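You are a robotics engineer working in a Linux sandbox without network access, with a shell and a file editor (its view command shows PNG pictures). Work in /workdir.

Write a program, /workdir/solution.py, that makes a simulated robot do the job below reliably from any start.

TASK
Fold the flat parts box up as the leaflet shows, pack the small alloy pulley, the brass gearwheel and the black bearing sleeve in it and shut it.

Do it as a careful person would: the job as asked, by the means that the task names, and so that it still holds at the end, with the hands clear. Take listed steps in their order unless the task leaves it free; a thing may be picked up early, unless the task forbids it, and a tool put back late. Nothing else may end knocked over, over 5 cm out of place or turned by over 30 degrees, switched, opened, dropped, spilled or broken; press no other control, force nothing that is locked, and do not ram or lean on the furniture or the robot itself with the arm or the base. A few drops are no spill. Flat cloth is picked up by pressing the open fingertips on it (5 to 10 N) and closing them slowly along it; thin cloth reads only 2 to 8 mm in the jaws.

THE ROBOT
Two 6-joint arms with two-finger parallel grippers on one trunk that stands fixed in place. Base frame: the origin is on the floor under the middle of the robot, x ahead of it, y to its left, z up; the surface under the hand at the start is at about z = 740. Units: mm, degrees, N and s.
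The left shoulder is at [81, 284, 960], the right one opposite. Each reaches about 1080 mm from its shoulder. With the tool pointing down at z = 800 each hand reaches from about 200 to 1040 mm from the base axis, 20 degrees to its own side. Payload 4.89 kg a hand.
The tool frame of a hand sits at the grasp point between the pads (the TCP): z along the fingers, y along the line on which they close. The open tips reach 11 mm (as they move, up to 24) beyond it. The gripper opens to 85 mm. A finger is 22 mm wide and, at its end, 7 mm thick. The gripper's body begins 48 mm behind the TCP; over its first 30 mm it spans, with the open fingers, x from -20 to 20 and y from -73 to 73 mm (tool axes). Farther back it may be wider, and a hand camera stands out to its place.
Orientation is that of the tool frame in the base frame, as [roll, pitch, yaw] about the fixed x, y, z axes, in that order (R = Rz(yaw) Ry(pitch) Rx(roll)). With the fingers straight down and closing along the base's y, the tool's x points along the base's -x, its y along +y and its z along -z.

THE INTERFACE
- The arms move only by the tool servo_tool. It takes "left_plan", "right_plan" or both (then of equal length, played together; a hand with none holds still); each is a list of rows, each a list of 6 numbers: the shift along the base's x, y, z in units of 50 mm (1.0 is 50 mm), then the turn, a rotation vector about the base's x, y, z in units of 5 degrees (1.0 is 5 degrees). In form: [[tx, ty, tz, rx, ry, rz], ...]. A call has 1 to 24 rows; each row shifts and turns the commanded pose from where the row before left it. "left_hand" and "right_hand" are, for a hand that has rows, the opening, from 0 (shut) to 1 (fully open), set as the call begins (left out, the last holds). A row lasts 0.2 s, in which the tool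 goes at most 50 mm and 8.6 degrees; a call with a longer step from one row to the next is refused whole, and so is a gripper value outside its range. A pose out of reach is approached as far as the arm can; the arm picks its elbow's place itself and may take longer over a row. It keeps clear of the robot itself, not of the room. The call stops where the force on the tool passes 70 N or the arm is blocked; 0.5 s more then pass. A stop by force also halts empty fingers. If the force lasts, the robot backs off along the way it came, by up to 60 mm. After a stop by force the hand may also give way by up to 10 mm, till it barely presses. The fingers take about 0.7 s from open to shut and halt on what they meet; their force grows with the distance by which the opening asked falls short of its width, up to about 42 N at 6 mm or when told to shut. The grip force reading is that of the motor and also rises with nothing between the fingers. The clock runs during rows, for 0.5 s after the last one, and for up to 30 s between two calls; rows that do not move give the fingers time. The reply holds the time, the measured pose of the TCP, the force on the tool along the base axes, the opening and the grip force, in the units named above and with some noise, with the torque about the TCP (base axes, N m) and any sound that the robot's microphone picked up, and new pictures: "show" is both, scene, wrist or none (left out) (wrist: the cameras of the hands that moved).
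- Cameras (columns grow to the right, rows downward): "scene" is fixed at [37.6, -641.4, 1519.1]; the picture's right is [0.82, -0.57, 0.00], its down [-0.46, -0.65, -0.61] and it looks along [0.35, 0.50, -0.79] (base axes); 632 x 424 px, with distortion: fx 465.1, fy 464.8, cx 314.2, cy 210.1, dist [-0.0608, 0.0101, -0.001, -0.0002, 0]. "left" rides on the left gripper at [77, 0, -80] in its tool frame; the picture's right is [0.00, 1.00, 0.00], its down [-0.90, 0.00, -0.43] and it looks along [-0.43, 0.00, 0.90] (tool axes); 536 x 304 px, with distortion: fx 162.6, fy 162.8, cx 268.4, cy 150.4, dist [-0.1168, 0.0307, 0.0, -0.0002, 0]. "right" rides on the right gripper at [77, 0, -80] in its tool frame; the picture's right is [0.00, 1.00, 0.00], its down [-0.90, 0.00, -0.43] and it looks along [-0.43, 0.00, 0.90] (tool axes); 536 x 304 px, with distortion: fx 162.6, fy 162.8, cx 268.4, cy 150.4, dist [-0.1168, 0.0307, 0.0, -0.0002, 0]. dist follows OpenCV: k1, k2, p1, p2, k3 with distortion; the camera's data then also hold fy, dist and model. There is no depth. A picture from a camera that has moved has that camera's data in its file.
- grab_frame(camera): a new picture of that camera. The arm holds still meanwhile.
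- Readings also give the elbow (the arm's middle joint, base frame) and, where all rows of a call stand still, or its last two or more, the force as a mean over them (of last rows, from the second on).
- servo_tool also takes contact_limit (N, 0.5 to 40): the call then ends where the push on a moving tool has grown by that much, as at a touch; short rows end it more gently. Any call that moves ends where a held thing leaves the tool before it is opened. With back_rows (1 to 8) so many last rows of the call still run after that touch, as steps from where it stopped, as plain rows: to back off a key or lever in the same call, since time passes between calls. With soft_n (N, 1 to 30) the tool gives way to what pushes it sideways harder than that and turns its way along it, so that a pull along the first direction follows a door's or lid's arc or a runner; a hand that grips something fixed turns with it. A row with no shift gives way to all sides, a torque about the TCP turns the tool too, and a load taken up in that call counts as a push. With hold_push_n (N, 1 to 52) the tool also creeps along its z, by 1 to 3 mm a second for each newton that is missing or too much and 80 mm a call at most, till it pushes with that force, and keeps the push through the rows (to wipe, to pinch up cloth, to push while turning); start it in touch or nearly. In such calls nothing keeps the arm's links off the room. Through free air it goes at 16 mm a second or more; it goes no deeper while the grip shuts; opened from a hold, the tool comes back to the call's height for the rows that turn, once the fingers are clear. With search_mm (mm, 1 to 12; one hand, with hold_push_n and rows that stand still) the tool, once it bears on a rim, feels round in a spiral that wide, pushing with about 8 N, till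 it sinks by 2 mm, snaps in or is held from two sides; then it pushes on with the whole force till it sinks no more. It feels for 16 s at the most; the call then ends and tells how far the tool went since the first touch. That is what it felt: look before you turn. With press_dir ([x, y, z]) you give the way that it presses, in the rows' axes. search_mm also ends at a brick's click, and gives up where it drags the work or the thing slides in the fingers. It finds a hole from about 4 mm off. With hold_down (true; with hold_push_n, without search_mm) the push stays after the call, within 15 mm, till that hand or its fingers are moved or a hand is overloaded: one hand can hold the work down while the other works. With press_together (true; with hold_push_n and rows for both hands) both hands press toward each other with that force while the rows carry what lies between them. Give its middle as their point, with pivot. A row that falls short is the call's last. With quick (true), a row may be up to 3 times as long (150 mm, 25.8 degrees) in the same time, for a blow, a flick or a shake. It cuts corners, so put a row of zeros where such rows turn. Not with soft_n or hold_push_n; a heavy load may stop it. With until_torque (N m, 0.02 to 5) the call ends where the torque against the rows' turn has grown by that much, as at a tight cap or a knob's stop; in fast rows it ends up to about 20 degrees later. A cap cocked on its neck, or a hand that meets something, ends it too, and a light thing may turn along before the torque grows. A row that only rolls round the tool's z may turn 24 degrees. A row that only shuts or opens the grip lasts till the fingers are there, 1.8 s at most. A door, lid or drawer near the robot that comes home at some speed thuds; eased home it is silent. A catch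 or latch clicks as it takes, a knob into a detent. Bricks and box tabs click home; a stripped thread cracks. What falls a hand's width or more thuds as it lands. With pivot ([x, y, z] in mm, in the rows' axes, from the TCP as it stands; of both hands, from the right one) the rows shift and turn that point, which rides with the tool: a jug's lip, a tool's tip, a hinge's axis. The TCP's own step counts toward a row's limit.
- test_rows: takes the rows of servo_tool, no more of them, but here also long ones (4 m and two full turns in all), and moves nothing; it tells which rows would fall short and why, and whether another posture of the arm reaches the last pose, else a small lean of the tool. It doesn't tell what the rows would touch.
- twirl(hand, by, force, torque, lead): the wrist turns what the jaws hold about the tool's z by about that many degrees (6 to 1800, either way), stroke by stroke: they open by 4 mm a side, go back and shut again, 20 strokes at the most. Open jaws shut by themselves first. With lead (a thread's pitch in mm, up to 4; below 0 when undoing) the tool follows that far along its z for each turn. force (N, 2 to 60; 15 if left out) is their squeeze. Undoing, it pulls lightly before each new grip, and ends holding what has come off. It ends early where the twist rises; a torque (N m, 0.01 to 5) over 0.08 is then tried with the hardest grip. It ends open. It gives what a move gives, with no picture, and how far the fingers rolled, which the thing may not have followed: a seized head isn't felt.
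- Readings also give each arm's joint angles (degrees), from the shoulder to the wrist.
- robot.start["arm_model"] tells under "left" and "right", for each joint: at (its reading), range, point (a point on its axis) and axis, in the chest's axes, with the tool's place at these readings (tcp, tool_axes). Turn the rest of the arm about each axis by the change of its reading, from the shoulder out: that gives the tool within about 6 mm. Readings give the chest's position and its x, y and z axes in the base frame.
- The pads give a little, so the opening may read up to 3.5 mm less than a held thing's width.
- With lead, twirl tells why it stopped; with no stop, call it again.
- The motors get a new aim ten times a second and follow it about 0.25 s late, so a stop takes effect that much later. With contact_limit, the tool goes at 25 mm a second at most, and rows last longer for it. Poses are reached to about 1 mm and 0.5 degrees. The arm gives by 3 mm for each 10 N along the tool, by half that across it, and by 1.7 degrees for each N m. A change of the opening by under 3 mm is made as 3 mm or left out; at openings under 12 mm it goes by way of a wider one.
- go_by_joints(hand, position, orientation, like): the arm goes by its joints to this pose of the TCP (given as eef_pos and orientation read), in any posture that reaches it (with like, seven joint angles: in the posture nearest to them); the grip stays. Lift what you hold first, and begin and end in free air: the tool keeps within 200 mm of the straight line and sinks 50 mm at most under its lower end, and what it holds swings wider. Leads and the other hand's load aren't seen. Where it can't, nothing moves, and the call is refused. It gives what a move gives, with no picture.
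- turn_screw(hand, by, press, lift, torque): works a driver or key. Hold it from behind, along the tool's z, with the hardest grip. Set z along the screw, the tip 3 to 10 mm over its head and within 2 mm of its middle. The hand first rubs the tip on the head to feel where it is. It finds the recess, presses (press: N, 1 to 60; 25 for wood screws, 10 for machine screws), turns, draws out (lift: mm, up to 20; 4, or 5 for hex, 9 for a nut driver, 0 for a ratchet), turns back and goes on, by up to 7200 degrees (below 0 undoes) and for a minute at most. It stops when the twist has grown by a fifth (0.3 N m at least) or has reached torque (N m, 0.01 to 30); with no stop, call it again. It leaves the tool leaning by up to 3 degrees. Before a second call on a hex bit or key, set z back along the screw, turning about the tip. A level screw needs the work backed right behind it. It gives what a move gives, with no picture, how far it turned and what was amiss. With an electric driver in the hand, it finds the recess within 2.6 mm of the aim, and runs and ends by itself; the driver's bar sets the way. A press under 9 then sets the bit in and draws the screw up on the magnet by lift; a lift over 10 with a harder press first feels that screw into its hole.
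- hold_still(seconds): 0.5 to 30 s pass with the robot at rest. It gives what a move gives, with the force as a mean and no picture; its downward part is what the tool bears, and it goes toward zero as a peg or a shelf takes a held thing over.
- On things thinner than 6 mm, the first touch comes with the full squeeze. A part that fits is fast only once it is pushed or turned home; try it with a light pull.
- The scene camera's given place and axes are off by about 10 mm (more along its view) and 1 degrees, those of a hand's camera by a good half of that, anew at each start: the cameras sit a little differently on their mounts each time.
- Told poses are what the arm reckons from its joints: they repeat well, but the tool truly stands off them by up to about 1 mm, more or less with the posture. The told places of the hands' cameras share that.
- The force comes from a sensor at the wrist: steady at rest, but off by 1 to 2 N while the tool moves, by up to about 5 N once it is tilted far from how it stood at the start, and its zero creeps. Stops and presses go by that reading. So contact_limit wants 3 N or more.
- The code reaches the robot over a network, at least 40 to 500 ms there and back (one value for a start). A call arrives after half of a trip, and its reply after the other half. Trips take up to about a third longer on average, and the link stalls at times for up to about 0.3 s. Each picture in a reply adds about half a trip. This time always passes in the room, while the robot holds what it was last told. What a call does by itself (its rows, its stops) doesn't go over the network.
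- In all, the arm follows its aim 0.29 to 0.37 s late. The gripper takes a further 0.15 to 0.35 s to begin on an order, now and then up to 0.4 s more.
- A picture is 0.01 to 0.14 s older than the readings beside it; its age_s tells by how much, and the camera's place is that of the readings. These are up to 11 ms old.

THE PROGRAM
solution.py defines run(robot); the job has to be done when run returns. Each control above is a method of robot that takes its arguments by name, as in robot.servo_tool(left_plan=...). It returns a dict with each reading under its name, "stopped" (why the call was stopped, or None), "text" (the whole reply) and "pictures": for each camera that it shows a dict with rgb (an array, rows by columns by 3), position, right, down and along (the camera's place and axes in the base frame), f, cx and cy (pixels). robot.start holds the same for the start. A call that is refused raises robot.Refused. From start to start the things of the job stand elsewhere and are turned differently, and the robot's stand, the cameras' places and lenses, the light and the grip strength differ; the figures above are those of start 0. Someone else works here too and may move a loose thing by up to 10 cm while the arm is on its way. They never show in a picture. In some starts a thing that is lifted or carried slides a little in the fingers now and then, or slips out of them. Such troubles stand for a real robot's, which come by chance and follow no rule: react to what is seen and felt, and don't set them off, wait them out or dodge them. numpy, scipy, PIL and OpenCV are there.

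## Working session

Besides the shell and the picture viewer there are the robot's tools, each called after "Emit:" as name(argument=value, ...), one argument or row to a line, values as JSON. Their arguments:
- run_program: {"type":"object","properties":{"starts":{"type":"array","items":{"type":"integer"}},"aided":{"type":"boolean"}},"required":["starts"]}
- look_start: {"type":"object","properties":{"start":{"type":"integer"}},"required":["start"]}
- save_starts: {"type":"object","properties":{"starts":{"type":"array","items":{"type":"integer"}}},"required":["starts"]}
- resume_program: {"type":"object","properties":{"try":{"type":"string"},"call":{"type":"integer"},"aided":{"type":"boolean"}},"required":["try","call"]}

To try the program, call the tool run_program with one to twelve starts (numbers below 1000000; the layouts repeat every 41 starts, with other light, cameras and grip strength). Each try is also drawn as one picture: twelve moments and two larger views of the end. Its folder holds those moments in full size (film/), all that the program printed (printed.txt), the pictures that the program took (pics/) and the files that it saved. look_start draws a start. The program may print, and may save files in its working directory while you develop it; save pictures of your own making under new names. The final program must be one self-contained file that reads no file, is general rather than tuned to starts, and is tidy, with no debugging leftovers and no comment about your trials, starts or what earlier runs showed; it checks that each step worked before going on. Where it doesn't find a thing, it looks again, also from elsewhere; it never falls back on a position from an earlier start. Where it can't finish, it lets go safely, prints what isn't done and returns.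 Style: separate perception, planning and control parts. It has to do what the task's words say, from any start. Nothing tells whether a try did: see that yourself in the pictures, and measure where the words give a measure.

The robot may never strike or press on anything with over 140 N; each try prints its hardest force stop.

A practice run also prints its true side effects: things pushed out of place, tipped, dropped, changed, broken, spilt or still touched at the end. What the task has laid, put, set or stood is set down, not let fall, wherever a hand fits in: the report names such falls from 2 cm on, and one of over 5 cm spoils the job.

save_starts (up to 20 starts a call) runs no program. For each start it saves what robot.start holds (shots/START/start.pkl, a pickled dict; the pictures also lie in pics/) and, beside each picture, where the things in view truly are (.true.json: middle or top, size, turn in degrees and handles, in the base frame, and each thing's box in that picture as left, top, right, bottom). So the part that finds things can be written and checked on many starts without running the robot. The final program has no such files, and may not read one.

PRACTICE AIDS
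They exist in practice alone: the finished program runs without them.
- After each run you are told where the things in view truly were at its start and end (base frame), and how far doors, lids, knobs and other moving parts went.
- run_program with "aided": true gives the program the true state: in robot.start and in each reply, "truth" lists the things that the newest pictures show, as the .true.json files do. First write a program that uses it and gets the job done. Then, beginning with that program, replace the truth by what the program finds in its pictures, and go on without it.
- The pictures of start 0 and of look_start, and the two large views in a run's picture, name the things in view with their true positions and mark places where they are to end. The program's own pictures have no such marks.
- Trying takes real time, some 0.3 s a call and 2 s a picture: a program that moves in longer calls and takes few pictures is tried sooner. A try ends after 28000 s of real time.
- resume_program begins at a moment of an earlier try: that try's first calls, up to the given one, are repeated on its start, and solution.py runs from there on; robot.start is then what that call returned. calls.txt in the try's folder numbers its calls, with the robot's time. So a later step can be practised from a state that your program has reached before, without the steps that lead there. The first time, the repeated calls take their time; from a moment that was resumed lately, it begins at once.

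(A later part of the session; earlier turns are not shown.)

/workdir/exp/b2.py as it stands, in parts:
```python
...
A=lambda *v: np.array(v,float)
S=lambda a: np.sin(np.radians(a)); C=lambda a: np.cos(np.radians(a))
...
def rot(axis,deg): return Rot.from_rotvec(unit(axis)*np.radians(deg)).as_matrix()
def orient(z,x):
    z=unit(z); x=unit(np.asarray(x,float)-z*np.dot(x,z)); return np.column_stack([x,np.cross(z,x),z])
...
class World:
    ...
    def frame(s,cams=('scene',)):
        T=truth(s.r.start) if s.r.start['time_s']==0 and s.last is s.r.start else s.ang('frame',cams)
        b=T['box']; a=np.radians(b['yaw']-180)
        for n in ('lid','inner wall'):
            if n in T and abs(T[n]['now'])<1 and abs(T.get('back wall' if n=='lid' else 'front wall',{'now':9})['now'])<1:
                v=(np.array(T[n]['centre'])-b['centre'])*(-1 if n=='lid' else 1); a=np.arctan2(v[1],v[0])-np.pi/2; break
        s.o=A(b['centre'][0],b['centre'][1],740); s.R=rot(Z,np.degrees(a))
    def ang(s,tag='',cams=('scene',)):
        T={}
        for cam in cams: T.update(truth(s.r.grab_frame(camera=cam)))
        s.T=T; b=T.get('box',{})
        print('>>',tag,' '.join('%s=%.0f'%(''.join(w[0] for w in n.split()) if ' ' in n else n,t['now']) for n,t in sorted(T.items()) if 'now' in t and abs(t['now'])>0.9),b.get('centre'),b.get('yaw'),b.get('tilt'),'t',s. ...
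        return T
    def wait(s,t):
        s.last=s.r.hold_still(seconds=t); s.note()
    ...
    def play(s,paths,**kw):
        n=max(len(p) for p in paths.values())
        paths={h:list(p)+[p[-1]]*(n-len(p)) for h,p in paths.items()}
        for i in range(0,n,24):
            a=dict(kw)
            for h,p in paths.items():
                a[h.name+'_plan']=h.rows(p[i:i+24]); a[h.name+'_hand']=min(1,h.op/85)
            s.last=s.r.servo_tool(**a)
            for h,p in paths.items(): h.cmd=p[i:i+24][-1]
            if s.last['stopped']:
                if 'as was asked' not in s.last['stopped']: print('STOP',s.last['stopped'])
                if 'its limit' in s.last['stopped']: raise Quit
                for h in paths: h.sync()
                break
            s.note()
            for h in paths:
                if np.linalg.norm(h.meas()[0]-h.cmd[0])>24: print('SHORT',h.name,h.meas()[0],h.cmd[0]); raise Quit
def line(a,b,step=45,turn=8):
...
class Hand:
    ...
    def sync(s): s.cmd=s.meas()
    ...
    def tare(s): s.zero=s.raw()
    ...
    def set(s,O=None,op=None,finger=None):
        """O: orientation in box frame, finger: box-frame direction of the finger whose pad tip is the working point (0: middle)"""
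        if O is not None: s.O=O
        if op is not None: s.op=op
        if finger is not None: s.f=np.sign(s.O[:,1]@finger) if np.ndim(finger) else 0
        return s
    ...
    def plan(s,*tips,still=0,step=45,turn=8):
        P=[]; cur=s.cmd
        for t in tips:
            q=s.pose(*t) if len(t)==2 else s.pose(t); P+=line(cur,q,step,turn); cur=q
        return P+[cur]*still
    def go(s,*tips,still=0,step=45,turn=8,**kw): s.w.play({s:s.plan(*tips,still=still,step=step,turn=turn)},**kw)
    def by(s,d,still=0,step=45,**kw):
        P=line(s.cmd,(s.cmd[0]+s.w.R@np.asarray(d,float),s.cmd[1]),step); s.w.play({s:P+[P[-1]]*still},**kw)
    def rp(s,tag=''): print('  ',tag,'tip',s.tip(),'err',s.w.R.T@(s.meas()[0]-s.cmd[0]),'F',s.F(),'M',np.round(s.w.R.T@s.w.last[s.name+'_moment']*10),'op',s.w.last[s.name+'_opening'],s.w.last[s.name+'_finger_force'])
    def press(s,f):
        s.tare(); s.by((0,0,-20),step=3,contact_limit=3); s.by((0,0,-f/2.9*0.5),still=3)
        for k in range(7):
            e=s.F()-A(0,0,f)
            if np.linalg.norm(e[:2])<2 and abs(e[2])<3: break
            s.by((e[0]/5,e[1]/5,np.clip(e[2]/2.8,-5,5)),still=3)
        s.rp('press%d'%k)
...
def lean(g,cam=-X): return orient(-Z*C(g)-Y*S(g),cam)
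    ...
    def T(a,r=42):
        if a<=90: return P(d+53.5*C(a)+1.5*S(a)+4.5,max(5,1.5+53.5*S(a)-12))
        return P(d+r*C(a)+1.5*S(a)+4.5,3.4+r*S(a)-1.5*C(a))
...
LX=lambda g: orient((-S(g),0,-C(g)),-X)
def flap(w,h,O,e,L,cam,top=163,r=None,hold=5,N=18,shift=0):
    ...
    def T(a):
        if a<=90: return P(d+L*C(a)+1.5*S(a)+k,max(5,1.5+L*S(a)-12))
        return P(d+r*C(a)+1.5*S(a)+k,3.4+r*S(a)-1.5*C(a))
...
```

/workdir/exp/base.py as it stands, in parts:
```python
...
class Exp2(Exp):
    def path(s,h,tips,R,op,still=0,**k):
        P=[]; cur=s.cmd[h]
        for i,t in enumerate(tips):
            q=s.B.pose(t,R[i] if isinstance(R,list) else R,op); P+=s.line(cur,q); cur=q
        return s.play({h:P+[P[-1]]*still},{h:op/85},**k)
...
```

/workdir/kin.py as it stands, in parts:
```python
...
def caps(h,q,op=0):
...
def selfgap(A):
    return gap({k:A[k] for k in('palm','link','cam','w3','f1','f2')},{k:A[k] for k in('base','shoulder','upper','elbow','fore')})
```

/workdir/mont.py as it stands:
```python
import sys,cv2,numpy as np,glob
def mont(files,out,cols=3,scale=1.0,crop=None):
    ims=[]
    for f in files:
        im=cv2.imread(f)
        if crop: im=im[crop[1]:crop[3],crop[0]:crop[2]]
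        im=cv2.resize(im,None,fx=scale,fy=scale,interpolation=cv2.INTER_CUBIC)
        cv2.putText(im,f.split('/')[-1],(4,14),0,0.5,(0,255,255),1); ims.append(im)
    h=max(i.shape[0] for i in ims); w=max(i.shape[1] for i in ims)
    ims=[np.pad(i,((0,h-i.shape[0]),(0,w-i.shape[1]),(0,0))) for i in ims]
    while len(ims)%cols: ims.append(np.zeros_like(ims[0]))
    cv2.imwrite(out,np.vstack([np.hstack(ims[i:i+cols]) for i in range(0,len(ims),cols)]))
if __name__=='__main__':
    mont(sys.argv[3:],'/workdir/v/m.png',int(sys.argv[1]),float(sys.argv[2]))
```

Emit:
run_program(
  starts=[1],
  aided=true,
)

```text
start 1: the program ran to its end; ended at 6 s after 25 calls; force stops 0; side effects: none; picture: runs/035_start1/film.png
truly, at the start (base frame, mm): flat parts box middle [430.0, -211.0, 741.0], turned 179.0 degrees; small alloy pulley middle [574.0, 94.0, 748.0], turned -22.0 degrees; flat parts box inside top [430.0, -212.0, 743.0], turned 179.0 degrees; brass gearwheel middle [469.0, 100.0, 748.0], turned 33.0 degrees; black bearing sleeve middle [558.0, 176.0, 748.0], turned -41.0 degrees; flat parts box left back ear middle [546.0, -326.0, 741.0], turned to 0.0 degrees (shut 90.0, open 0.0); flat parts box left side middle [549.0, -213.0, 741.0], turned to 0.0 degrees (shut 90.0, open 0.0); leaflet middle [789.0, -98.0, 873.0], turned -84.0 degrees; flat parts box left lid wing middle [533.0, -438.0, 741.0], turned to 0.0 degrees (shut 90.0, open 0.0); flat parts box back wall middle [428.0, -324.0, 741.0], turned to -0.0 degrees (shut 90.0, open 0.0); flat parts box left front ear middle [551.0, -101.0, 741.0], turned to -0.0 degrees (shut 90.0, open 0.0); flat parts box lid middle [426.0, -432.0, 741.0], turned to 0.0 degrees (shut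 90.0, open 0.0); flat parts box front wall middle [433.0, -97.0, 741.0], turned to -0.0 degrees (shut 90.0, open 0.0); flat parts box wall top middle [434.0, -67.0, 741.0], turned to -0.0 degrees (shut 90.0, open 0.0); flat parts box inner wall middle [434.0, -38.0, 741.0], turned to -0.0 degrees (shut 90.0, open 0.0); flat parts box right back ear middle [310.0, -321.0, 741.0], turned to 0.0 degrees (shut 90.0, open 0.0)
truly, at the end (base frame, mm): flat parts box middle [430.0, -211.0, 741.0], turned 179.0 degrees; small alloy pulley middle [574.0, 94.0, 748.0], turned -22.0 degrees; flat parts box inside top [430.0, -212.0, 743.0], turned 179.0 degrees; brass gearwheel middle [469.0, 100.0, 748.0], turned 33.0 degrees; black bearing sleeve middle [558.0, 176.0, 748.0], turned -41.0 degrees; flat parts box left back ear middle [546.0, -326.0, 741.0], turned to 0.0 degrees (shut 90.0, open 0.0); flat parts box left side middle [549.0, -213.0, 741.0], turned to 0.0 degrees (shut 90.0, open 0.0); leaflet middle [789.0, -98.0, 873.0], turned -84.0 degrees; flat parts box left lid wing middle [533.0, -438.0, 741.0], turned to 0.0 degrees (shut 90.0, open 0.0); flat parts box back wall middle [428.0, -324.0, 741.0], turned to -0.0 degrees (shut 90.0, open 0.0); flat parts box left front ear middle [551.0, -101.0, 741.0], turned to -0.0 degrees (shut 90.0, open 0.0); flat parts box lid middle [426.0, -432.0, 741.0], turned to 0.0 degrees (shut 90.0, open 0.0); flat parts box front wall middle [433.0, -97.0, 741.0], turned to -0.0 degrees (shut 90.0, open 0.0); flat parts box wall top middle [434.0, -67.0, 741.0], turned to -0.0 degrees (shut 90.0, open 0.0); flat parts box inner wall middle [434.0, -38.0, 741.0], turned to -0.0 degrees (shut 90.0, open 0.0); flat parts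 box right back ear middle [310.0, -321.0, 741.0], turned to 0.0 degrees (shut 90.0, open 0.0)
truly, parts that move: flat parts box left back ear turns from 90 (shut) to 0 (open) degrees: 0 at the start, 0 to 0 on the way, 0 at the end; flat parts box left side turns from 90 (shut) to 0 (open) degrees: 0 at the start, 0 to 0 on the way, 0 at the end; flat parts box left lid wing turns from 90 (shut) to 0 (open) degrees: 0 at the start, 0 to 0 on the way, 0 at the end; flat parts box back wall turns from 90 (shut) to 0 (open) degrees: -0 at the start, -0 to -0 on the way, -0 at the end; flat parts box left front ear turns from 90 (shut) to 0 (open) degrees: -0 at the start, -0 to -0 on the way, -0 at the end; flat parts box lid turns from 90 (shut) to 0 (open) degrees: 0 at the start, 0 to 0 on the way, 0 at the end; flat parts box front wall turns from 90 (shut) to 0 (open) degrees: -0 at the start, -0 to -0 on the way, -0 at the end; flat parts box wall top turns from 90 (shut) to 0 (open) degrees: -0 at the start, -0 to -0 on the way, -0 at the end
0.0 mm and 0.0 degrees; another posture of the arm reaches the last pose)
v cam-X -600 right hand would fall short: row 21, 22, 23, 24 (row 21: the arm would meet the robot's body; short by 4.0 mm and 0.0 degrees; no clear posture reaches the last pose from here; it does with the tool turned by [-15.0, 0.0, 0.0] degrees about the base axes)
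leanY15 -150 right hand would fall short: row 23, 24 (row 23: the arm would meet the robot's body; short by 10.0 mm and 0.0 degrees; no clear posture reaches the last pose from here; it does with the tool turned by [-15.0, 0.0, 0.0] degrees about the base axes)
leanY15 -300 right hand would fall short: row 15, 16, 17, 18, 19, 20, 21, 22, 23, 24 (row 15: the arm would meet the robot's body; short by 9.0 mm and 0.0 degrees; no clear posture reaches the last pose from here; it does with the tool turned by [-15.0, 0.0, 0.0] degrees a
leanY15 -400 right hand would fall short: row 15, 16, 17, 18, 19, 20, 21, 22, 23, 24 (row 15: the arm would meet the robot's body; short by 8.0 mm and 0.0 degrees; no clear posture reaches the last pose from here; it does with the tool turned by [-11.0, 10.0, 3.0] degrees 
leanY15 -500 right hand would fall short: row 19, 20, 21, 22, 23, 24 (row 19: the arm would meet the robot's body; short by 4.0 mm and 0.0 degrees; another posture of the arm reaches the last pose)
leanY15 -600 every row is in reach
leanY35 -150 right hand would fall short: row 16, 17, 18, 19, 20, 21, 22, 23, 24 (row 16: the arm would meet the robot's body; short by 6.0 mm and 0.0 degrees; no clear posture reaches the last pose from here; it does with the tool turned by [11.0, 9.0, 6.0] degrees about 
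leanY35 -300 right hand would fall short: row 15, 16, 17, 18, 19, 20, 21, 22, 23, 24 (row 15: the arm would meet the robot's body; short by 11.0 mm and 0.0 degrees; no clear posture reaches the last pose from here; it does with the tool turned by [-11.0, 9.0, 6.0] degrees 
leanY35 -400 right hand would fall short: row 19, 20, 21, 22, 23, 24 (row 19: the arm would meet the robot's body; short by 6.0 mm and 0.0 degrees; no clear posture reaches the last pose from here; it does with the tool turned by [0.0, 12.0, 9.0] degrees about the base axe
leanY35 -500 right hand would fall short: row 24 (row 24: the arm would meet the robot's body; short by 9.0 mm and 0.0 degrees; no clear posture reaches the last pose from here; it does with the tool turned by [-11.0, 9.0, 6.0] degrees about the base axes)
leanY35 -600 every row is in reach
```

```bash
cd /workdir && cat > t2.py <<'EOF'
import sys,re; sys.path.insert(0,'exp')
from b2 import *; import kin
Os={'v cam-Y':orient(-Z,-Y),'v cam+X':orient(-Z,X),'v cam-X':orient(-Z,-X),'leanY15':orient((0,S(15),-C(15)),-Y),'leanY35':orient((0,S(35),-C(35)),-Y)}
for l in open('runs/035_start1/printed.txt'):
    m=re.match(r'(.*?) (-\d+) right hand would fall short: row (\d+).*?\(row \d+: (.*?); short by ([\d.]+)',l)
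    if not m: print(l[:40].strip()); continue
    O=Os[m[1]]; y=int(m[2]); x=440-10*(int(m[3])-3)+float(m[5])
    q,ok=kin.ik('right',A(x,y,750)-O[:,2]*24,O); c=kin.caps('right',q); wc=A(x,y,750)-O[:,2]*266
    print(m[1],y,'xmin',x,m[4][:32],'q',q.round(0),'selfgap %.0f %s-%s'%kin.selfgap(c),'wrist d %.0f'%np.hypot(wc[0]-81,wc[1]+284), 'w-base %.0f %s-%s'%kin.gap({k:c[k] for k in('w1','w2')},{k:c[k] for k in('base','shoulder','upper')}))
print([kin.M['right']['range'][j] for j in kin.J],[kin.M['left']['range'][j] for j in kin.J])
EOF
python3 t2.py
```

```text
v cam-Y -150 every row is in reach
v cam-Y -300 xmin 304.0 the arm would meet the robot's b q [ -3.   1. 160. 160.  90. -93.] selfgap 77 w3-fore wrist d 224 w-base 40 w1-base
v cam-Y -400 xmin 331.0 the arm would meet the robot's b q [ -25.    1.  160.  160.   90. -115.] selfgap 77 w3-fore wrist d 276 w-base 40 w1-base
v cam-Y -500 xmin 320.0 the arm would meet the robot's b q [ -47.    1.  160.  160.   90. -137.] selfgap 77 w3-fore wrist d 322 w-base 40 w1-base
v cam-Y -600 xmin 264.0 the arm would meet the robot's b q [ -71.    1.  160.  160.   90. -161.] selfgap 77 w3-fore wrist d 365 w-base 40 w1-base
v cam+X -150 xmin 483.0 joint 6 at its end (1 is at the  q [ 17.  24. 124. 148.  90. 197.] selfgap 77 w3-fore wrist d 424 w-base 232 w1-upper
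v cam+X -300 xmin 552.0 joint 6 at its end (1 is at the  q [ -2.  25. 123. 147.  90. 178.] selfgap 77 w3-fore wrist d 471 w-base 235 w1-upper
v cam+X -400 xmin 331.0 the arm would meet the robot's b q [-25.   1. 160. 160.  90. 155.] selfgap 77 w3-fore wrist d 276 w-base 40 w1-base
v cam+X -500 xmin 320.0 the arm would meet the robot's b q [-47.   1. 160. 160.  90. 133.] selfgap 77 w3-fore wrist d 322 w-base 40 w1-base
v cam+X -600 xmin 264.0 the arm would meet the robot's b q [-71.   1. 160. 160.  90. 109.] selfgap 77 w3-fore wrist d 365 w-base 40 w1-base
v cam-X -150 every row is in reach
v cam-X -300 xmin 304.0 the arm would meet the robot's b q [ -3.   1. 160. 160.  90.  -3.] selfgap 77 w3-fore wrist d 224 w-base 40 w1-base
v cam-X -400 xmin 331.0 the arm would meet the robot's b q [-25.   1. 160. 160.  90. -25.] selfgap 77 w3-fore wrist d 276 w-base 40 w1-base
v cam-X -500 xmin 320.0 the arm would meet the robot's b q [-47.   1. 160. 160.  90. -47.] selfgap 77 w3-fore wrist d 322 w-base 40 w1-base
v cam-X -600 xmin 264.0 the arm would meet the robot's b q [-71.   1. 160. 160.  90. -71.] selfgap 77 w3-fore wrist d 365 w-base 40 w1-base
leanY15 -150 xmin 250.0 the arm would meet the robot's b q [ 18.   8. 160. 172.  76. -72.] selfgap 75 w3-fore wrist d 181 w-base 40 w1-base
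leanY15 -300 xmin 329.0 the arm would meet the robot's b q [ -19.    1.  159.  156.   76. -109.] selfgap 75 w3-fore wrist d 262 w-base 42 w1-base
leanY15 -400 xmin 328.0 the arm would meet the robot's b q [ -40.   -2.  159.  147.   79. -131.] selfgap 75 w3-fore wrist d 309 w-base 45 w1-base
leanY15 -500 xmin 284.0 the arm would meet the robot's b q [ -63.   -5.  159.  141.   83. -154.] selfgap 76 w3-fore wrist d 350 w-base 45 w1-base
leanY15 -600 every row is in reach
leanY35 -150 xmin 316.0 the arm would meet the robot's b q [ -4.  18. 160. 175.  55. -95.] selfgap 72 w3-fore wrist d 236 w-base 41 w1-base
leanY35 -300 xmin 331.0 the arm would meet the robot's b q [ -36.    5.  159.  142.   62. -132.] selfgap 73 w3-fore wrist d 302 w-base 45 w1-base
leanY35 -400 xmin 286.0 the arm would meet the robot's b q [ -61.   -0.  159.  127.   74. -156.] selfgap 74 w3-fore wrist d 338 w-base 44 w1-base
leanY35 -500 xmin 239.0 the arm would meet the robot's b q [ -80.    3.  153.  122.   84. -171.] selfgap 76 w3-fore wrist d 401 w-base 80 w1-upper
leanY35 -600 every row is in reach
[[-170.0, 170.0], [-95.0, 112.0], [2.0, 164.0], [-66.0, 273.0], [-170.0, 170.0], [-175.0, 175.0]] [[-170.0, 170.0], [-95.0, 112.0], [2.0, 164.0], [-66.0, 273.0], [-170.0, 170.0], [-175.0, 175.0]]
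```

```bash
cd /workdir && cat >> exp/b2.py <<'EOF'
def back_ear(w,h,sx,top=150,hold=2):
    h.set(orient((0,S(10),-C(10)),-Y),0,0)
    def tip(a,r=42,z=20):
        d=A(-sx*S(a),-C(a),0); m=A(sx*C(a),-S(a),0)
        return A(91.5*sx,-83,z)+d*r+m*(1.5+5*abs(m[1])+11*abs(m[0])*0+7*abs(m[0]))+m*6*abs(m[1])
    p=tip(-55)
    h.go(p+Z*80,p,*[tip(a) for a in np.linspace(-40,top,14)],still=2); h.rp('ear'); w.ang('ear',(h.name,)); w.wait(hold)
    h.go(*[tip(a) for a in np.linspace(top,70,5)[1:]],tip(70,z=95))
EOF
cat > exp/g1.py <<'EOF'
def main(w,L,R):
    w.frame(); L.op=0; L.set(LX(56),0,0)
    R.by((0,-20,60)); R.sync(); R.set(orient(-Z,-Y),0,0); R.go((0,-200,200))
    L.by((0,0,17),still=2); L.set(op=30); L.by((0,0,0),still=4); L.sync(); L.set(LX(0)); L.go(A(0,83.3,25),still=2); L.set(op=0); L.by((0,0,0),still=4); L.rp()
    L.by((0,0,3))
    w.o=A(460,-270,740); w.R=rot(Z,15); L.go(A(0,83.3,28),step=15,turn=3); L.tare(); L.go(A(0,83.3,15),step=3,still=3); L.rp('held'); w.ang('moved',('left','right'))
    for sx in (1,-1): back_ear(w,R,sx)
    w.ang('ears',('right',))
    R.set(orient(-Z,-Y),85,0); R.go((0,-380,150))
    L.go(A(0,83.3,25)); L.set(op=40); L.by((0,0,0),still=3); L.go(A(0,83.3,130))
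    w.frame(('left','right')); w.wait(0.5)
    L.set(orient((0,-S(28),-C(28)),Y),0,0); L.go((0,-225,130),(0,-225,18),still=3); L.press(47)
    w.ang('held',('left','right')); w.wait(0.5)
    for sx in (-1,1): flap(w,R,A(87*sx,-262,0),X*sx,44,-Y,168,shift=-Y*8); w.ang('wing',('right',))
    w.wait(0.5)
EOF
cat exp/b2.py exp/g1.py > solution.py
```

```text
(no output)
```

Emit:
resume_program(
  try="033_start1",
  call=107,
  aided=true,
)

```text
start 1: the program ran to its end; ended at 262 s after 37 calls; force stops 0; side effects: parts box lid is still touched; picture: runs/036_start1/film.png
truly, at the start (base frame, mm): flat parts box middle [430.0, -211.0, 741.0], turned 179.0 degrees; small alloy pulley middle [574.0, 94.0, 748.0], turned -22.0 degrees; flat parts box inside top [430.0, -212.0, 743.0], turned 179.0 degrees; brass gearwheel middle [469.0, 100.0, 748.0], turned 33.0 degrees; black bearing sleeve middle [558.0, 176.0, 748.0], turned -41.0 degrees; flat parts box left back ear middle [546.0, -326.0, 741.0], turned to 0.0 degrees (shut 90.0, open 0.0); flat parts box left side middle [549.0, -213.0, 741.0], turned to 0.0 degrees (shut 90.0, open 0.0); leaflet middle [789.0, -98.0, 873.0], turned -84.0 degrees; flat parts box left lid wing middle [533.0, -438.0, 741.0], turned to 0.0 degrees (shut 90.0, open 0.0); flat parts box back wall middle [428.0, -324.0, 741.0], turned to -0.0 degrees (shut 90.0, open 0.0); flat parts box left front ear middle [551.0, -101.0, 741.0], turned to -0.0 degrees (shut 90.0, open 0.0); flat parts box lid middle [426.0, -432.0, 741.0], turned to 0.0 degrees (shut 90.0, open 0.0); flat parts box front wall middle [433.0, -97.0, 741.0], turned to -0.0 degrees (shut 90.0, open 0.0); flat parts box wall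 top middle [434.0, -67.0, 741.0], turned to -0.0 degrees (shut 90.0, open 0.0); flat parts box inner wall middle [434.0, -38.0, 741.0], turned to -0.0 degrees (shut 90.0, open 0.0); flat parts box right back ear middle [310.0, -321.0, 741.0], turned to 0.0 degrees (shut 90.0, open 0.0)
truly, at the end (base frame, mm): flat parts box middle [459.0, -270.0, 742.0], turned -165.0 degrees; flat parts box inside top [459.0, -272.0, 743.0], turned -165.0 degrees; flat parts box lid middle [515.0, -484.0, 741.0], turned to 0.1 degrees (shut 90.0, open 0.0); flat parts box back wall middle [488.0, -379.0, 741.0], turned to -0.1 degrees (shut 90.0, open 0.0); flat parts box right lid wing middle [412.0, -515.0, 741.0], turned to 0.2 degrees (shut 90.0, open 0.0); flat parts box left lid wing middle [620.0, -460.0, 741.0], turned to 0.2 degrees (shut 90.0, open 0.0); flat parts box lid flap middle [542.0, -584.0, 741.0], turned to 0.1 degrees (shut 90.0, open 0.0); flat parts box right back ear middle [420.0, -369.0, 768.0], turned to 85.1 degrees (shut 90.0, open 0.0); flat parts box left back ear middle [541.0, -335.0, 768.0], turned to 89.0 degrees (shut 90.0, open 0.0); flat parts box right side middle [370.0, -293.0, 768.0], turned to 89.1 degrees (shut 90.0, open 0.0); flat parts box left side middle [548.0, -246.0, 768.0], turned to 89.1 degrees (shut 90.0, open 0.0); flat parts box inner wall middle [438.0, -193.0, 769.0], turned to 95.2 degrees (shut 90.0, open 0.0); flat parts box wall top middle [437.0, -189.0, 795.0], turned to 84.0 degrees (shut 90.0, open 0.0)
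truly, parts that move: flat parts box left back ear turns from 90 (shut) to 0 (open) degrees: 0 at the start, -31.2 to 154.2 on the way, 89 at the end; flat parts box left side turns from 90 (shut) to 0 (open) degrees: 0 at the start, 0 to 89.1 on the way, 89.1 at the end; flat parts box left lid wing turns from 90 (shut) to 0 (open) degrees: 0 at the start, 0 to 0.2 on the way, 0.2 at the end; flat parts box back wall turns from 90 (shut) to 0 (open) degrees: -0 at the start, -0.7 to 0.1 on the way, -0.1 at the end; flat parts box left front ear turns from 90 (shut) to 0 (open) degrees: -0 at the start, -0 to -0 on the way, -0 at the end; flat parts box lid turns from 90 (shut) to 0 (open) degrees: 0 at the start, -0.1 to 0.2 on the way, 0.1 at the end; flat parts box front wall turns from 90 (shut) to 0 (open) degrees: -0 at the start, -0 to 90.3 on the way, 89.5 at the end; flat parts box wall top turns from 90 (shut) to 0 (open) degrees: -0 at the start, -0 to 87.4 on the way, 84 at the end
>> frame fw=90 iw=95 lbe=-31 ls=89 rbe=-33 rfe=90 rs=89 wt=86 [402.0, -212.0, 742.0] -178.0 0 t 194.9
    tip [-1.9 83.2 22.7] err [-1.5 -0.  -1.5] F [ 0.8  0.6 -0.5] M [-1.  2.  0.] op 9.6 28.0
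   held tip [-1.9 83.2 22.8] err [-1.4 -0.1  7.7] F [-2.1  4.8 16.9] M [1. 4. 0.] op 9.6 27.5
>> moved fw=90 iw=95 lbe=-31 ls=89 rbe=-33 rfe=90 rs=89 wt=85 [459.0, -270.0, 741.0] -165.0 0 t 214.6
   ear tip [ 59.3 -53.3  20.9] err [ 0.1 -0.2  0.9] F [-0.9 -0.8  0. ] M [ 0. -0. -0.] op 0.0 21.0
>> ear fw=90 iw=95 lbe=154 ls=89 rbe=-33 rfe=90 rs=89 wt=85 [459.0, -271.0, 742.0] -165.0 0 t 221.7
   ear tip [-58.9 -54.   20.5] err [ 0.2 -0.8  0.5] F [ 0.5 -0.8 -0.1] M [ 1. -0. -0.] op 0.0 20.4
>> ear fw=90 iw=95 lbe=89 ls=89 rbe=150 rfe=90 rs=89 wt=85 [460.0, -271.0, 742.0] -165.0 0 t 232.4
>> ears fw=90 iw=95 lbe=89 ls=89 rbe=85 rfe=90 rs=89 wt=85 [460.0, -271.0, 742.0] -165.0 0 t 237.5
>> frame fw=90 iw=95 lbe=89 ls=89 rbe=85 rs=89 wt=84 [459.0, -270.0, 741.0] -165.0 0 t 245.0
SHORT left [ 510.8 -475.6  768.3] [ 509.5 -473.4  741.1]
>> quit iw=95 lbe=89 ls=89 rbe=85 rs=89 [459.0, -270.0, 742.0] -165.0 0 t 261.7
```

```bash
cd /workdir && tail -16 runs/036_start1/calls.txt | tr '\n' ';'; python3 mont.py 2 1.0 runs/036_start1/film/1[01]*.png $(ls runs/036_start1/pics/*.png | tail -2)
```

```text
129 240.2 s servo_tool;130 241.2 s servo_tool;131 243.5 s servo_tool;132 245.0 s servo_tool;133 245.2 s grab_frame;134 245.5 s grab_frame;135 246.8 s hold_still;136 251.4 s servo_tool;137 253.3 s servo_tool;138 255.0 s servo_tool;139 256.7 s servo_tool;140 258.4 s servo_tool;141 260.0 s servo_tool;142 261.7 s servo_tool;143 261.9 s grab_frame;144 262.2 s grab_frame;
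```

View /workdir/v/m.png

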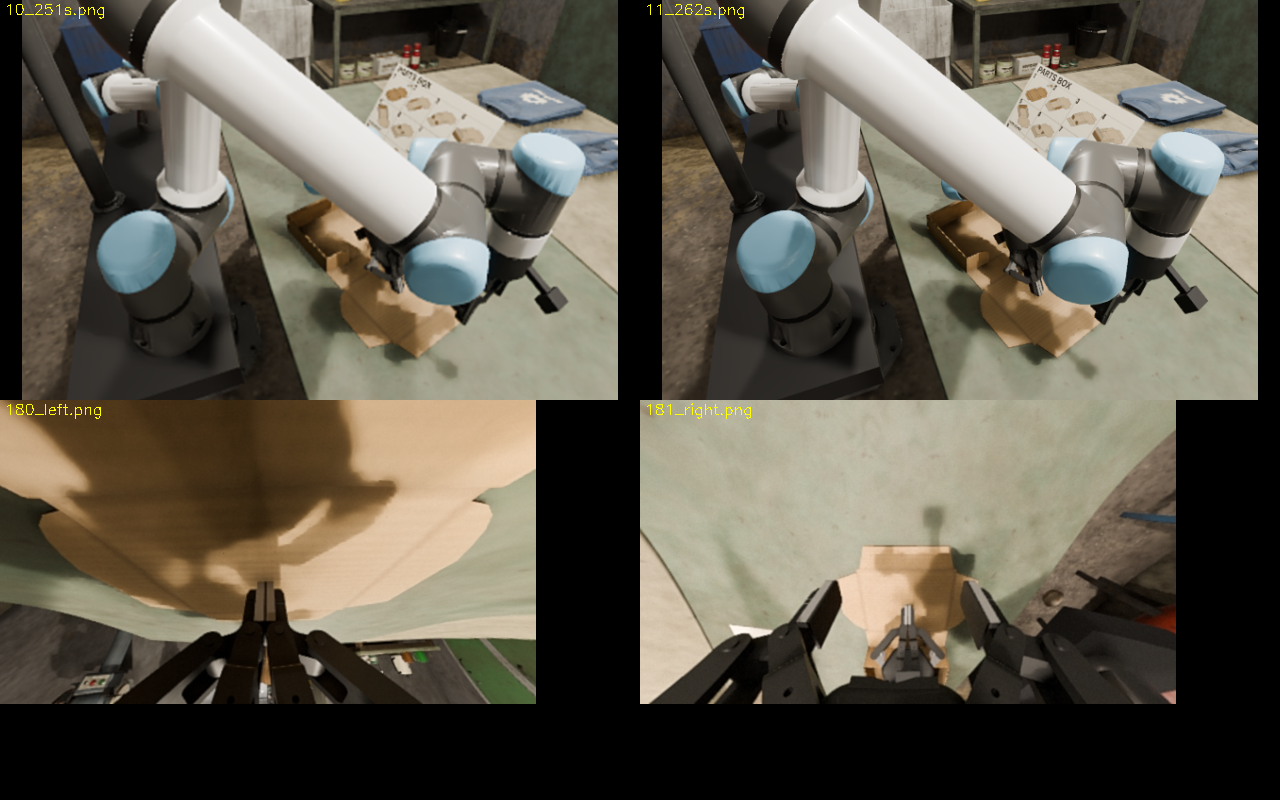

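```bash
cd /workdir && sed -i 's/h.cmd\[0\])>24: print/h.cmd[0])>40: print/' exp/b2.py && cat > exp/g1.py <<'EOF'
def main(w,L,R):
    w.o=A(459,-270,740); w.R=rot(Z,15)
    L.set(orient((0,-S(28),-C(28)),Y),0,0); L.go((0,-225,130),(0,-225,18),still=3); L.press(45)
    w.wait(0.5)
    for sx in (-1,1): flap(w,R,A(87*sx,-262,0),X*sx,44,-Y,168,shift=-Y*8); w.ang('wing',('right',)); L.rp('holder')
    w.wait(0.5)
EOF
cat exp/b2.py exp/g1.py > solution.py
```

```text
(no output)
```

Emit:
resume_program(
  try="036_start1",
  call=135,
  aided=true,
)

```text
start 1: the program ran to its end; ended at 331 s after 36 calls; force stops 0; side effects: parts box lid is still touched; picture: runs/037_start1/film.png
truly, at the start (base frame, mm): flat parts box middle [430.0, -211.0, 741.0], turned 179.0 degrees; small alloy pulley middle [574.0, 94.0, 748.0], turned -22.0 degrees; flat parts box inside top [430.0, -212.0, 743.0], turned 179.0 degrees; brass gearwheel middle [469.0, 100.0, 748.0], turned 33.0 degrees; black bearing sleeve middle [558.0, 176.0, 748.0], turned -41.0 degrees; flat parts box left back ear middle [546.0, -326.0, 741.0], turned to 0.0 degrees (shut 90.0, open 0.0); flat parts box left side middle [549.0, -213.0, 741.0], turned to 0.0 degrees (shut 90.0, open 0.0); leaflet middle [789.0, -98.0, 873.0], turned -84.0 degrees; flat parts box left lid wing middle [533.0, -438.0, 741.0], turned to 0.0 degrees (shut 90.0, open 0.0); flat parts box back wall middle [428.0, -324.0, 741.0], turned to -0.0 degrees (shut 90.0, open 0.0); flat parts box left front ear middle [551.0, -101.0, 741.0], turned to -0.0 degrees (shut 90.0, open 0.0); flat parts box lid middle [426.0, -432.0, 741.0], turned to 0.0 degrees (shut 90.0, open 0.0); flat parts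 box front wall middle [433.0, -97.0, 741.0], turned to -0.0 degrees (shut 90.0, open 0.0); flat parts box wall top middle [434.0, -67.0, 741.0], turned to -0.0 degrees (shut 90.0, open 0.0); flat parts box inner wall middle [434.0, -38.0, 741.0], turned to -0.0 degrees (shut 90.0, open 0.0); flat parts box right back ear middle [310.0, -321.0, 741.0], turned to 0.0 degrees (shut 90.0, open 0.0)
truly, at the end (base frame, mm): flat parts box middle [459.0, -270.0, 742.0], turned -165.0 degrees; small alloy pulley middle [574.0, 94.0, 748.0], turned -22.0 degrees; flat parts box inside top [459.0, -271.0, 743.0], turned -165.0 degrees; brass gearwheel middle [469.0, 100.0, 748.0], turned 33.0 degrees; flat parts box lid middle [515.0, -484.0, 741.0], turned to 0.1 degrees (shut 90.0, open 0.0); flat parts box left lid wing middle [598.0, -465.0, 762.0], turned to 95.6 degrees (shut 90.0, open 0.0); flat parts box right lid wing middle [435.0, -508.0, 762.0], turned to 97.4 degrees (shut 90.0, open 0.0); flat parts box back wall middle [488.0, -379.0, 741.0], turned to -0.1 degrees (shut 90.0, open 0.0); flat parts box lid flap middle [542.0, -584.0, 741.0], turned to 0.3 degrees (shut 90.0, open 0.0); flat parts box right back ear middle [420.0, -369.0, 768.0], turned to 85.1 degrees (shut 90.0, open 0.0); flat parts box left side middle [547.0, -246.0, 768.0], turned to 89.0 degrees (shut 90.0, open 0.0); flat parts box right side middle [370.0, -293.0, 768.0], turned to 89.0 degrees (shut 90.0, open 0.0); flat parts box inner wall middle [438.0, -193.0, 769.0], turned to 95.3 degrees (shut 90.0, open 0.0); flat parts box wall top middle [437.0, -189.0, 795.0], turned to 83.8 degrees (shut 90.0, open 0.0); flat parts box front wall middle [436.0, -186.0, 768.0], turned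 to 89.5 degrees (shut 90.0, open 0.0); leaflet middle [789.0, -98.0, 873.0], turned -84.0 degrees
truly, parts that move: flat parts box left back ear turns from 90 (shut) to 0 (open) degrees: 0 at the start, -31.2 to 154.2 on the way, 88.9 at the end; flat parts box left side turns from 90 (shut) to 0 (open) degrees: 0 at the start, 0 to 89.1 on the way, 89 at the end; flat parts box left lid wing turns from 90 (shut) to 0 (open) degrees: 0 at the start, 0 to 162 on the way, 95.6 at the end; flat parts box back wall turns from 90 (shut) to 0 (open) degrees: -0 at the start, -0.7 to 0.1 on the way, -0.1 at the end; flat parts box left front ear turns from 90 (shut) to 0 (open) degrees: -0 at the start, -0 to -0 on the way, -0 at the end; flat parts box lid turns from 90 (shut) to 0 (open) degrees: 0 at the start, -0.1 to 0.2 on the way, 0.1 at the end; flat parts box front wall turns from 90 (shut) to 0 (open) degrees: -0 at the start, -0 to 90.3 on the way, 89.5 at the end; flat parts box wall top turns from 90 (shut) to 0 (open) degrees: -0 at the start, -0 to 87.4 on the way, 83.8 at the end
   press6 tip [  -0.4 -224.6    7.4] err [ 1.6 -3.4 30.3] F [ 0.3 -2.9 43.2] M [-3.  1. -0.] op 0.0 18.1
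   table tip [-139.4 -262.4   -0.6] err [-0.1 -0.5  1.4] F [-0.6  0.4  4.8] M [1. 2. 0.] op 85.5 0.3
   edge tip [-133.  -261.7   -0.4] err [-5.6  0.3 -0.1] F [-15.6  -0.6   3.1] M [1. 3. 0.] op 85.5 0.1
   load tip [-133.  -261.7   -0.4] err [-5.7  0.1 -0.2] F [-17.7   1.    3.9] M [ 1.  4. -1.] op 85.5 0.0
   top tip [-116.6 -261.7   33.2] err [-3.5  0.3  1.5] F [-11.6  -0.5   6. ] M [1. 3. 0.] op 85.5 0.4
   over tip [ -62.8 -270.8   11.4] err [-0.7 -0.7 -0.3] F [-2.7  0.3  3.2] M [ 1.  1. -0.] op 0.0 15.5
>> over iw=95 lbe=89 ls=89 rbe=85 rlw=165 rs=89 wt=84 [459.0, -270.0, 742.0] -165.0 0 t 296.6
>> wing iw=95 lbe=89 ls=89 rbe=85 rlw=97 rs=89 wt=84 [459.0, -270.0, 742.0] -165.0 0 t 299.2
   holder tip [  -0.1 -224.5    7.3] err [ 1.8 -3.3 30.3] F [ 1.6 -0.3 44.8] M [-2.  0. -0.] op 0.0 17.9
   table tip [ 139.3 -262.3   -0.9] err [ 0.  -0.1  1.1] F [-0.9 -1.   3. ] M [ 1. -1. -1.] op 85.5 0.4
   edge tip [ 130.4 -261.6   -0.8] err [3.  0.4 0.3] F [10.1 -0.2  1.5] M [ 1. -1. -0.] op 85.5 0.3
   load tip [ 129.9 -261.8    0.1] err [5.3 0.2 1.1] F [16.4  0.4  0.5] M [ 1. -1.  0.] op 85.5 0.3
   top tip [ 115.3 -262.2   31.9] err [ 3.9 -0.1  2.8] F [10.7  0.9  5.6] M [ 1. -2. -0.] op 85.5 0.4
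   over tip [  60.1 -270.3   13.1] err [ 0.6 -0.3  1.4] F [-0.6  0.3  5. ] M [ 0.  0. -0.] op 0.0 22.2
>> over iw=95 lbe=89 llw=162 ls=89 rbe=85 rlw=97 rs=89 wt=84 [459.0, -270.0, 742.0] -165.0 0 t 327.1
>> wing iw=95 lbe=89 llw=96 ls=89 rbe=85 rlw=97 rs=89 wt=84 [459.0, -270.0, 742.0] -165.0 0 t 329.8
   holder tip [  -0.7 -224.4    7.3] err [ 1.3 -3.3 30.3] F [ 0.1  0.5 45. ] M [-2.  1. -0.] op 0.0 18.5
```

```bash
cd /workdir && tail -3 runs/037_start1/calls.txt | tr '\n' ';'; cat > exp/g2.py <<'EOF'
def main(w,L,R):
    w.o=A(459,-270,740); w.R=rot(Z,15); R.sync()
    flap(w,R,A(0,-302.8,0),-Y,44,-X,175,shift=0); w.ang('tuck',('right',)); 
    R.set(lean(-50),0,0); R.go((0,-380,100))
    L.set(orient((0,-S(28),-C(28)),Y),0,0); L.by((0,0,32)); L.by((0,0,100),still=2); L.sync()
    L.set(LX(0),40,0); L.go((0,83.3,110),(0,83.3,25),still=2); L.set(op=0); L.go((0,83.3,25),still=4); L.rp(); w.ang('pinch',('left','right')); w.wait(0.5)
    L.go((0,83.3,55),step=15); R.go((0,-330,7),(0,-285,7),still=2); w.ang('under',('right',)); L.tare()
    arc=lambda a,r=200,k=6: A(0,-86.6-r*C(a)-k*S(a),1.5+r*S(a)-k*C(a))
    w.play({L:L.plan((0,83.3,19),step=8),R:R.plan(arc(10),step=8)}); L.rp(); w.ang('down',('right',))
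    R.go(*[arc(a) for a in range(15,101,5)],still=2); R.rp('up'); w.ang('up',('right','left')); w.wait(5)
    R.go(*[arc(a) for a in range(90,39,-10)]); w.ang('released',('right','left')); w.wait(0.5)
EOF
cat exp/b2.py exp/g2.py > solution.py
```

```text
169 329.8 s servo_tool;170 330.0 s grab_frame;171 331.3 s hold_still;
```

Emit:
resume_program(
  try="037_start1",
  call=171,
  aided=true,
)

```text
start 1: the program ran to its end; ended at 399 s after 33 calls; force stops 0; side effects: parts box front is still touched; parts box inner is still touched; parts box lid is still touched; picture: runs/038_start1/film.png
truly, at the start (base frame, mm): flat parts box middle [430.0, -211.0, 741.0], turned 179.0 degrees; small alloy pulley middle [574.0, 94.0, 748.0], turned -22.0 degrees; flat parts box inside top [430.0, -212.0, 743.0], turned 179.0 degrees; brass gearwheel middle [469.0, 100.0, 748.0], turned 33.0 degrees; black bearing sleeve middle [558.0, 176.0, 748.0], turned -41.0 degrees; flat parts box left back ear middle [546.0, -326.0, 741.0], turned to 0.0 degrees (shut 90.0, open 0.0); flat parts box left side middle [549.0, -213.0, 741.0], turned to 0.0 degrees (shut 90.0, open 0.0); leaflet middle [789.0, -98.0, 873.0], turned -84.0 degrees; flat parts box left lid wing middle [533.0, -438.0, 741.0], turned to 0.0 degrees (shut 90.0, open 0.0); flat parts box back wall middle [428.0, -324.0, 741.0], turned to -0.0 degrees (shut 90.0, open 0.0); flat parts box left front ear middle [551.0, -101.0, 741.0], turned to -0.0 degrees (shut 90.0, open 0.0); flat parts box lid middle [426.0, -432.0, 741.0], turned to 0.0 degrees (shut 90.0, open 0.0); flat parts box front wall middle [433.0, -97.0, 741.0], turned to -0.0 degrees (shut 90.0, open 0.0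); flat parts box wall top middle [434.0, -67.0, 741.0], turned to -0.0 degrees (shut 90.0, open 0.0); flat parts box inner wall middle [434.0, -38.0, 741.0], turned to -0.0 degrees (shut 90.0, open 0.0); flat parts box right back ear middle [310.0, -321.0, 741.0], turned to 0.0 degrees (shut 90.0, open 0.0)
truly, at the end (base frame, mm): flat parts box middle [458.0, -272.0, 741.0], turned -165.0 degrees; small alloy pulley middle [574.0, 94.0, 748.0], turned -22.0 degrees; flat parts box inside top [458.0, -273.0, 743.0], turned -165.0 degrees; brass gearwheel middle [469.0, 100.0, 748.0], turned 33.0 degrees; black bearing sleeve middle [558.0, 176.0, 748.0], turned -41.0 degrees; flat parts box wall top middle [437.0, -191.0, 795.0], turned to 81.5 degrees (shut 90.0, open 0.0); flat parts box inner wall middle [437.0, -194.0, 769.0], turned to 99.0 degrees (shut 90.0, open 0.0); flat parts box front wall middle [436.0, -188.0, 768.0], turned to 89.6 degrees (shut 90.0, open 0.0); flat parts box lid flap middle [514.0, -487.0, 891.0], turned to 98.4 degrees (shut 90.0, open 0.0); flat parts box right front ear middle [376.0, -207.0, 769.0], turned to 89.6 degrees (shut 90.0, open 0.0); flat parts box lid middle [506.0, -456.0, 817.0], turned to 36.7 degrees (shut 90.0, open 0.0); flat parts box left side middle [547.0, -249.0, 768.0], turned to 89.0 degrees (shut 90.0, open 0.0); flat parts box right side middle [369.0, -295.0, 768.0], turned to 89.0 degrees (shut 90.0, open 0.0); flat parts box left lid wing middle [584.0, -421.0, 833.0], turned to 95.5 degrees (shut 90.0, open 0.0); flat parts box right lid wing middle [421.0, -464.0, 833.0], turned to 97.3 degrees (shut 90.0, open 0.0); flat parts box left back ear middle [539.0, -337.0, 768.0], turned to 88.6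 degrees (shut 90.0, open 0.0)
truly, parts that move: flat parts box left back ear turns from 90 (shut) to 0 (open) degrees: 0 at the start, 0 to 89 on the way, 88.6 at the end; flat parts box left side turns from 90 (shut) to 0 (open) degrees: 0 at the start, 0 to 89.1 on the way, 89 at the end; flat parts box left lid wing turns from 90 (shut) to 0 (open) degrees: 0 at the start, 0 to 162 on the way, 95.5 at the end; flat parts box back wall turns from 90 (shut) to 0 (open) degrees: -0 at the start, -2 to 0.1 on the way, -2 at the end; flat parts box left front ear turns from 90 (shut) to 0 (open) degrees: -0 at the start, -0 to -0 on the way, -0 at the end; flat parts box lid turns from 90 (shut) to 0 (open) degrees: 0 at the start, -0.7 to 45 on the way, 36.7 at the end; flat parts box front wall turns from 90 (shut) to 0 (open) degrees: -0 at the start, -0 to 90.5 on the way, 89.6 at the end; flat parts box wall top turns from 90 (shut) to 0 (open) degrees: -0 at the start, -0 to 84 on the way, 81.5 at the end
   table tip [   0.2 -354.8   -0.7] err [0.3 0.1 1.2] F [-1.   0.6  2.9] M [-1.  0. -0.] op 85.1 0.7
   edge tip [  -0.2 -346.2    0. ] err [-0.  -3.2  1.3] F [-1.8 -9.4  0.2] M [ 0.  0. -0.] op 85.1 1.3
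   load tip [  -0.2 -346.3    0.1] err [ 0.  -5.8  1.1] F [ -3.  -15.9   0.5] M [-0.  0. -1.] op 85.5 1.4
   top tip [  -0.1 -330.8   32.5] err [ 0.1 -3.6  3.2] F [ -2.2 -10.    6.4] M [-3.  0. -1.] op 85.5 1.0
   over tip [   0.2 -273.7    9.1] err [0.2 0.8 1.3] F [0.5 0.6 4. ] M [1. 0. 0.] op 0.0 22.4
>> over iw=95 lbe=89 llw=96 ls=89 lf=166 rbe=85 rlw=97 rs=89 wt=84 [458.0, -269.0, 742.0] -165.0 0 t 360.5
>> tuck iw=95 lbe=89 llw=96 ls=89 lf=98 rbe=85 rlw=97 rs=89 wt=84 [458.0, -269.0, 742.0] -165.0 0 t 363.1
    tip [ 0.5 82.9 25. ] err [ 0.5 -0.4 -0.1] F [ 0.7  0.6 -0.7] M [-1.  1.  0.] op 9.6 28.0
>> pinch fw=90 iw=97 lbe=89 ls=89 lf=98 rbe=85 rfe=90 rs=89 wt=84 [458.0, -271.0, 742.0] -165.0 0 t 374.5
>> under fw=90 iw=99 lbe=89 llw=96 ls=89 lid=10 lf=98 rfe=90 rlw=97 rs=89 wt=80 [454.0, -259.0, 757.0] -165.0 9 t 380.0
    tip [ 0.6 89.3 24.5] err [0.6 5.7 5.4] F [-0.1  9.7 16.3] M [ 4.  2. -0.] op 9.6 28.0
>> down fw=90 iw=99 lbe=89 llw=96 ls=89 lid=16 lf=98 rfe=90 rlw=97 rs=89 wt=82 [456.0, -264.0, 741.0] -165.0 0 t 382.2
   up tip [  1.3 -57.6 200.3] err [1.3 0.2 1. ] F [ 0.  -1.2  1.3] M [1. 0. 0.] op 0.0 22.8
>> up fw=90 iw=99 lbe=89 llw=96 ls=89 lid=45 lf=98 rfe=90 rlw=97 rs=89 wt=82 [458.0, -272.0, 742.0] -165.0 1 t 388.3
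>> released fw=90 iw=99 lbe=89 llw=96 ls=89 lid=37 lf=98 rfe=90 rlw=97 rs=89 wt=82 [458.0, -272.0, 741.0] -165.0 0 t 396.8
```

```bash
cd /workdir
tail -3 runs/038_start1/calls.txt | tr '\n' ';'; cat > exp/g3.py <<'EOF'
def main(w,L,R):
    w.o=A(458,-272,740); w.R=rot(Z,15); R.sync(); R.set(lean(-50),0,0); L.op=0; L.set(LX(0),0,0)
    R.go((0,-270,60),(0,-200,7),(0,-135,6),still=2); R.tare(); w.ang('behind',('right',))
    arc=lambda a,r=42,k=6: A(0,-86.6-r*C(a)-k*S(a),1.5+r*S(a)-k*C(a))
    R.go(*[arc(a) for a in (25,35,45,55,65,75,85,92)],still=2); R.rp('up'); w.ang('up',('right','left')); w.wait(4)
    R.go(*[arc(a) for a in (75,60,45)],(0,-220,60),(0,-300,150)); w.ang('released',('right','left'))
    L.by((0,0,6)); L.set(op=40); L.by((0,0,0),still=3); L.by((0,0,110),still=2); L.sync()
    w.frame(('left','right','scene')); w.wait(0.5)
    for (x,y,d),to,cam in (((574,94,52),(-40,-28),-X),((469,100,47),(40,-28),-X),((558,176,44),(0,30),Y)):
        p=w.R.T@(A(x,y,740)-w.o); L.set(orient(-Z,cam),75,0)
        L.go(p+Z*120,p+Z*6,still=2); L.tare(); L.set(op=d-7); L.go(p+Z*3,still=5)
        L.go(p+Z*100,A(*to,100),still=4); L.rp('carry'); L.go(A(*to,20),A(*to,5.5),step=20,still=3); L.rp('down')
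        L.set(op=d+10); L.by((0,0,0),still=3); L.by((0,0,110))
    w.ang('packed',('left',)); w.wait(0.5)
EOF
cat exp/b2.py exp/g3.py > solution.py
```

```text
202 397.0 s grab_frame;203 397.4 s grab_frame;204 398.7 s hold_still;
```

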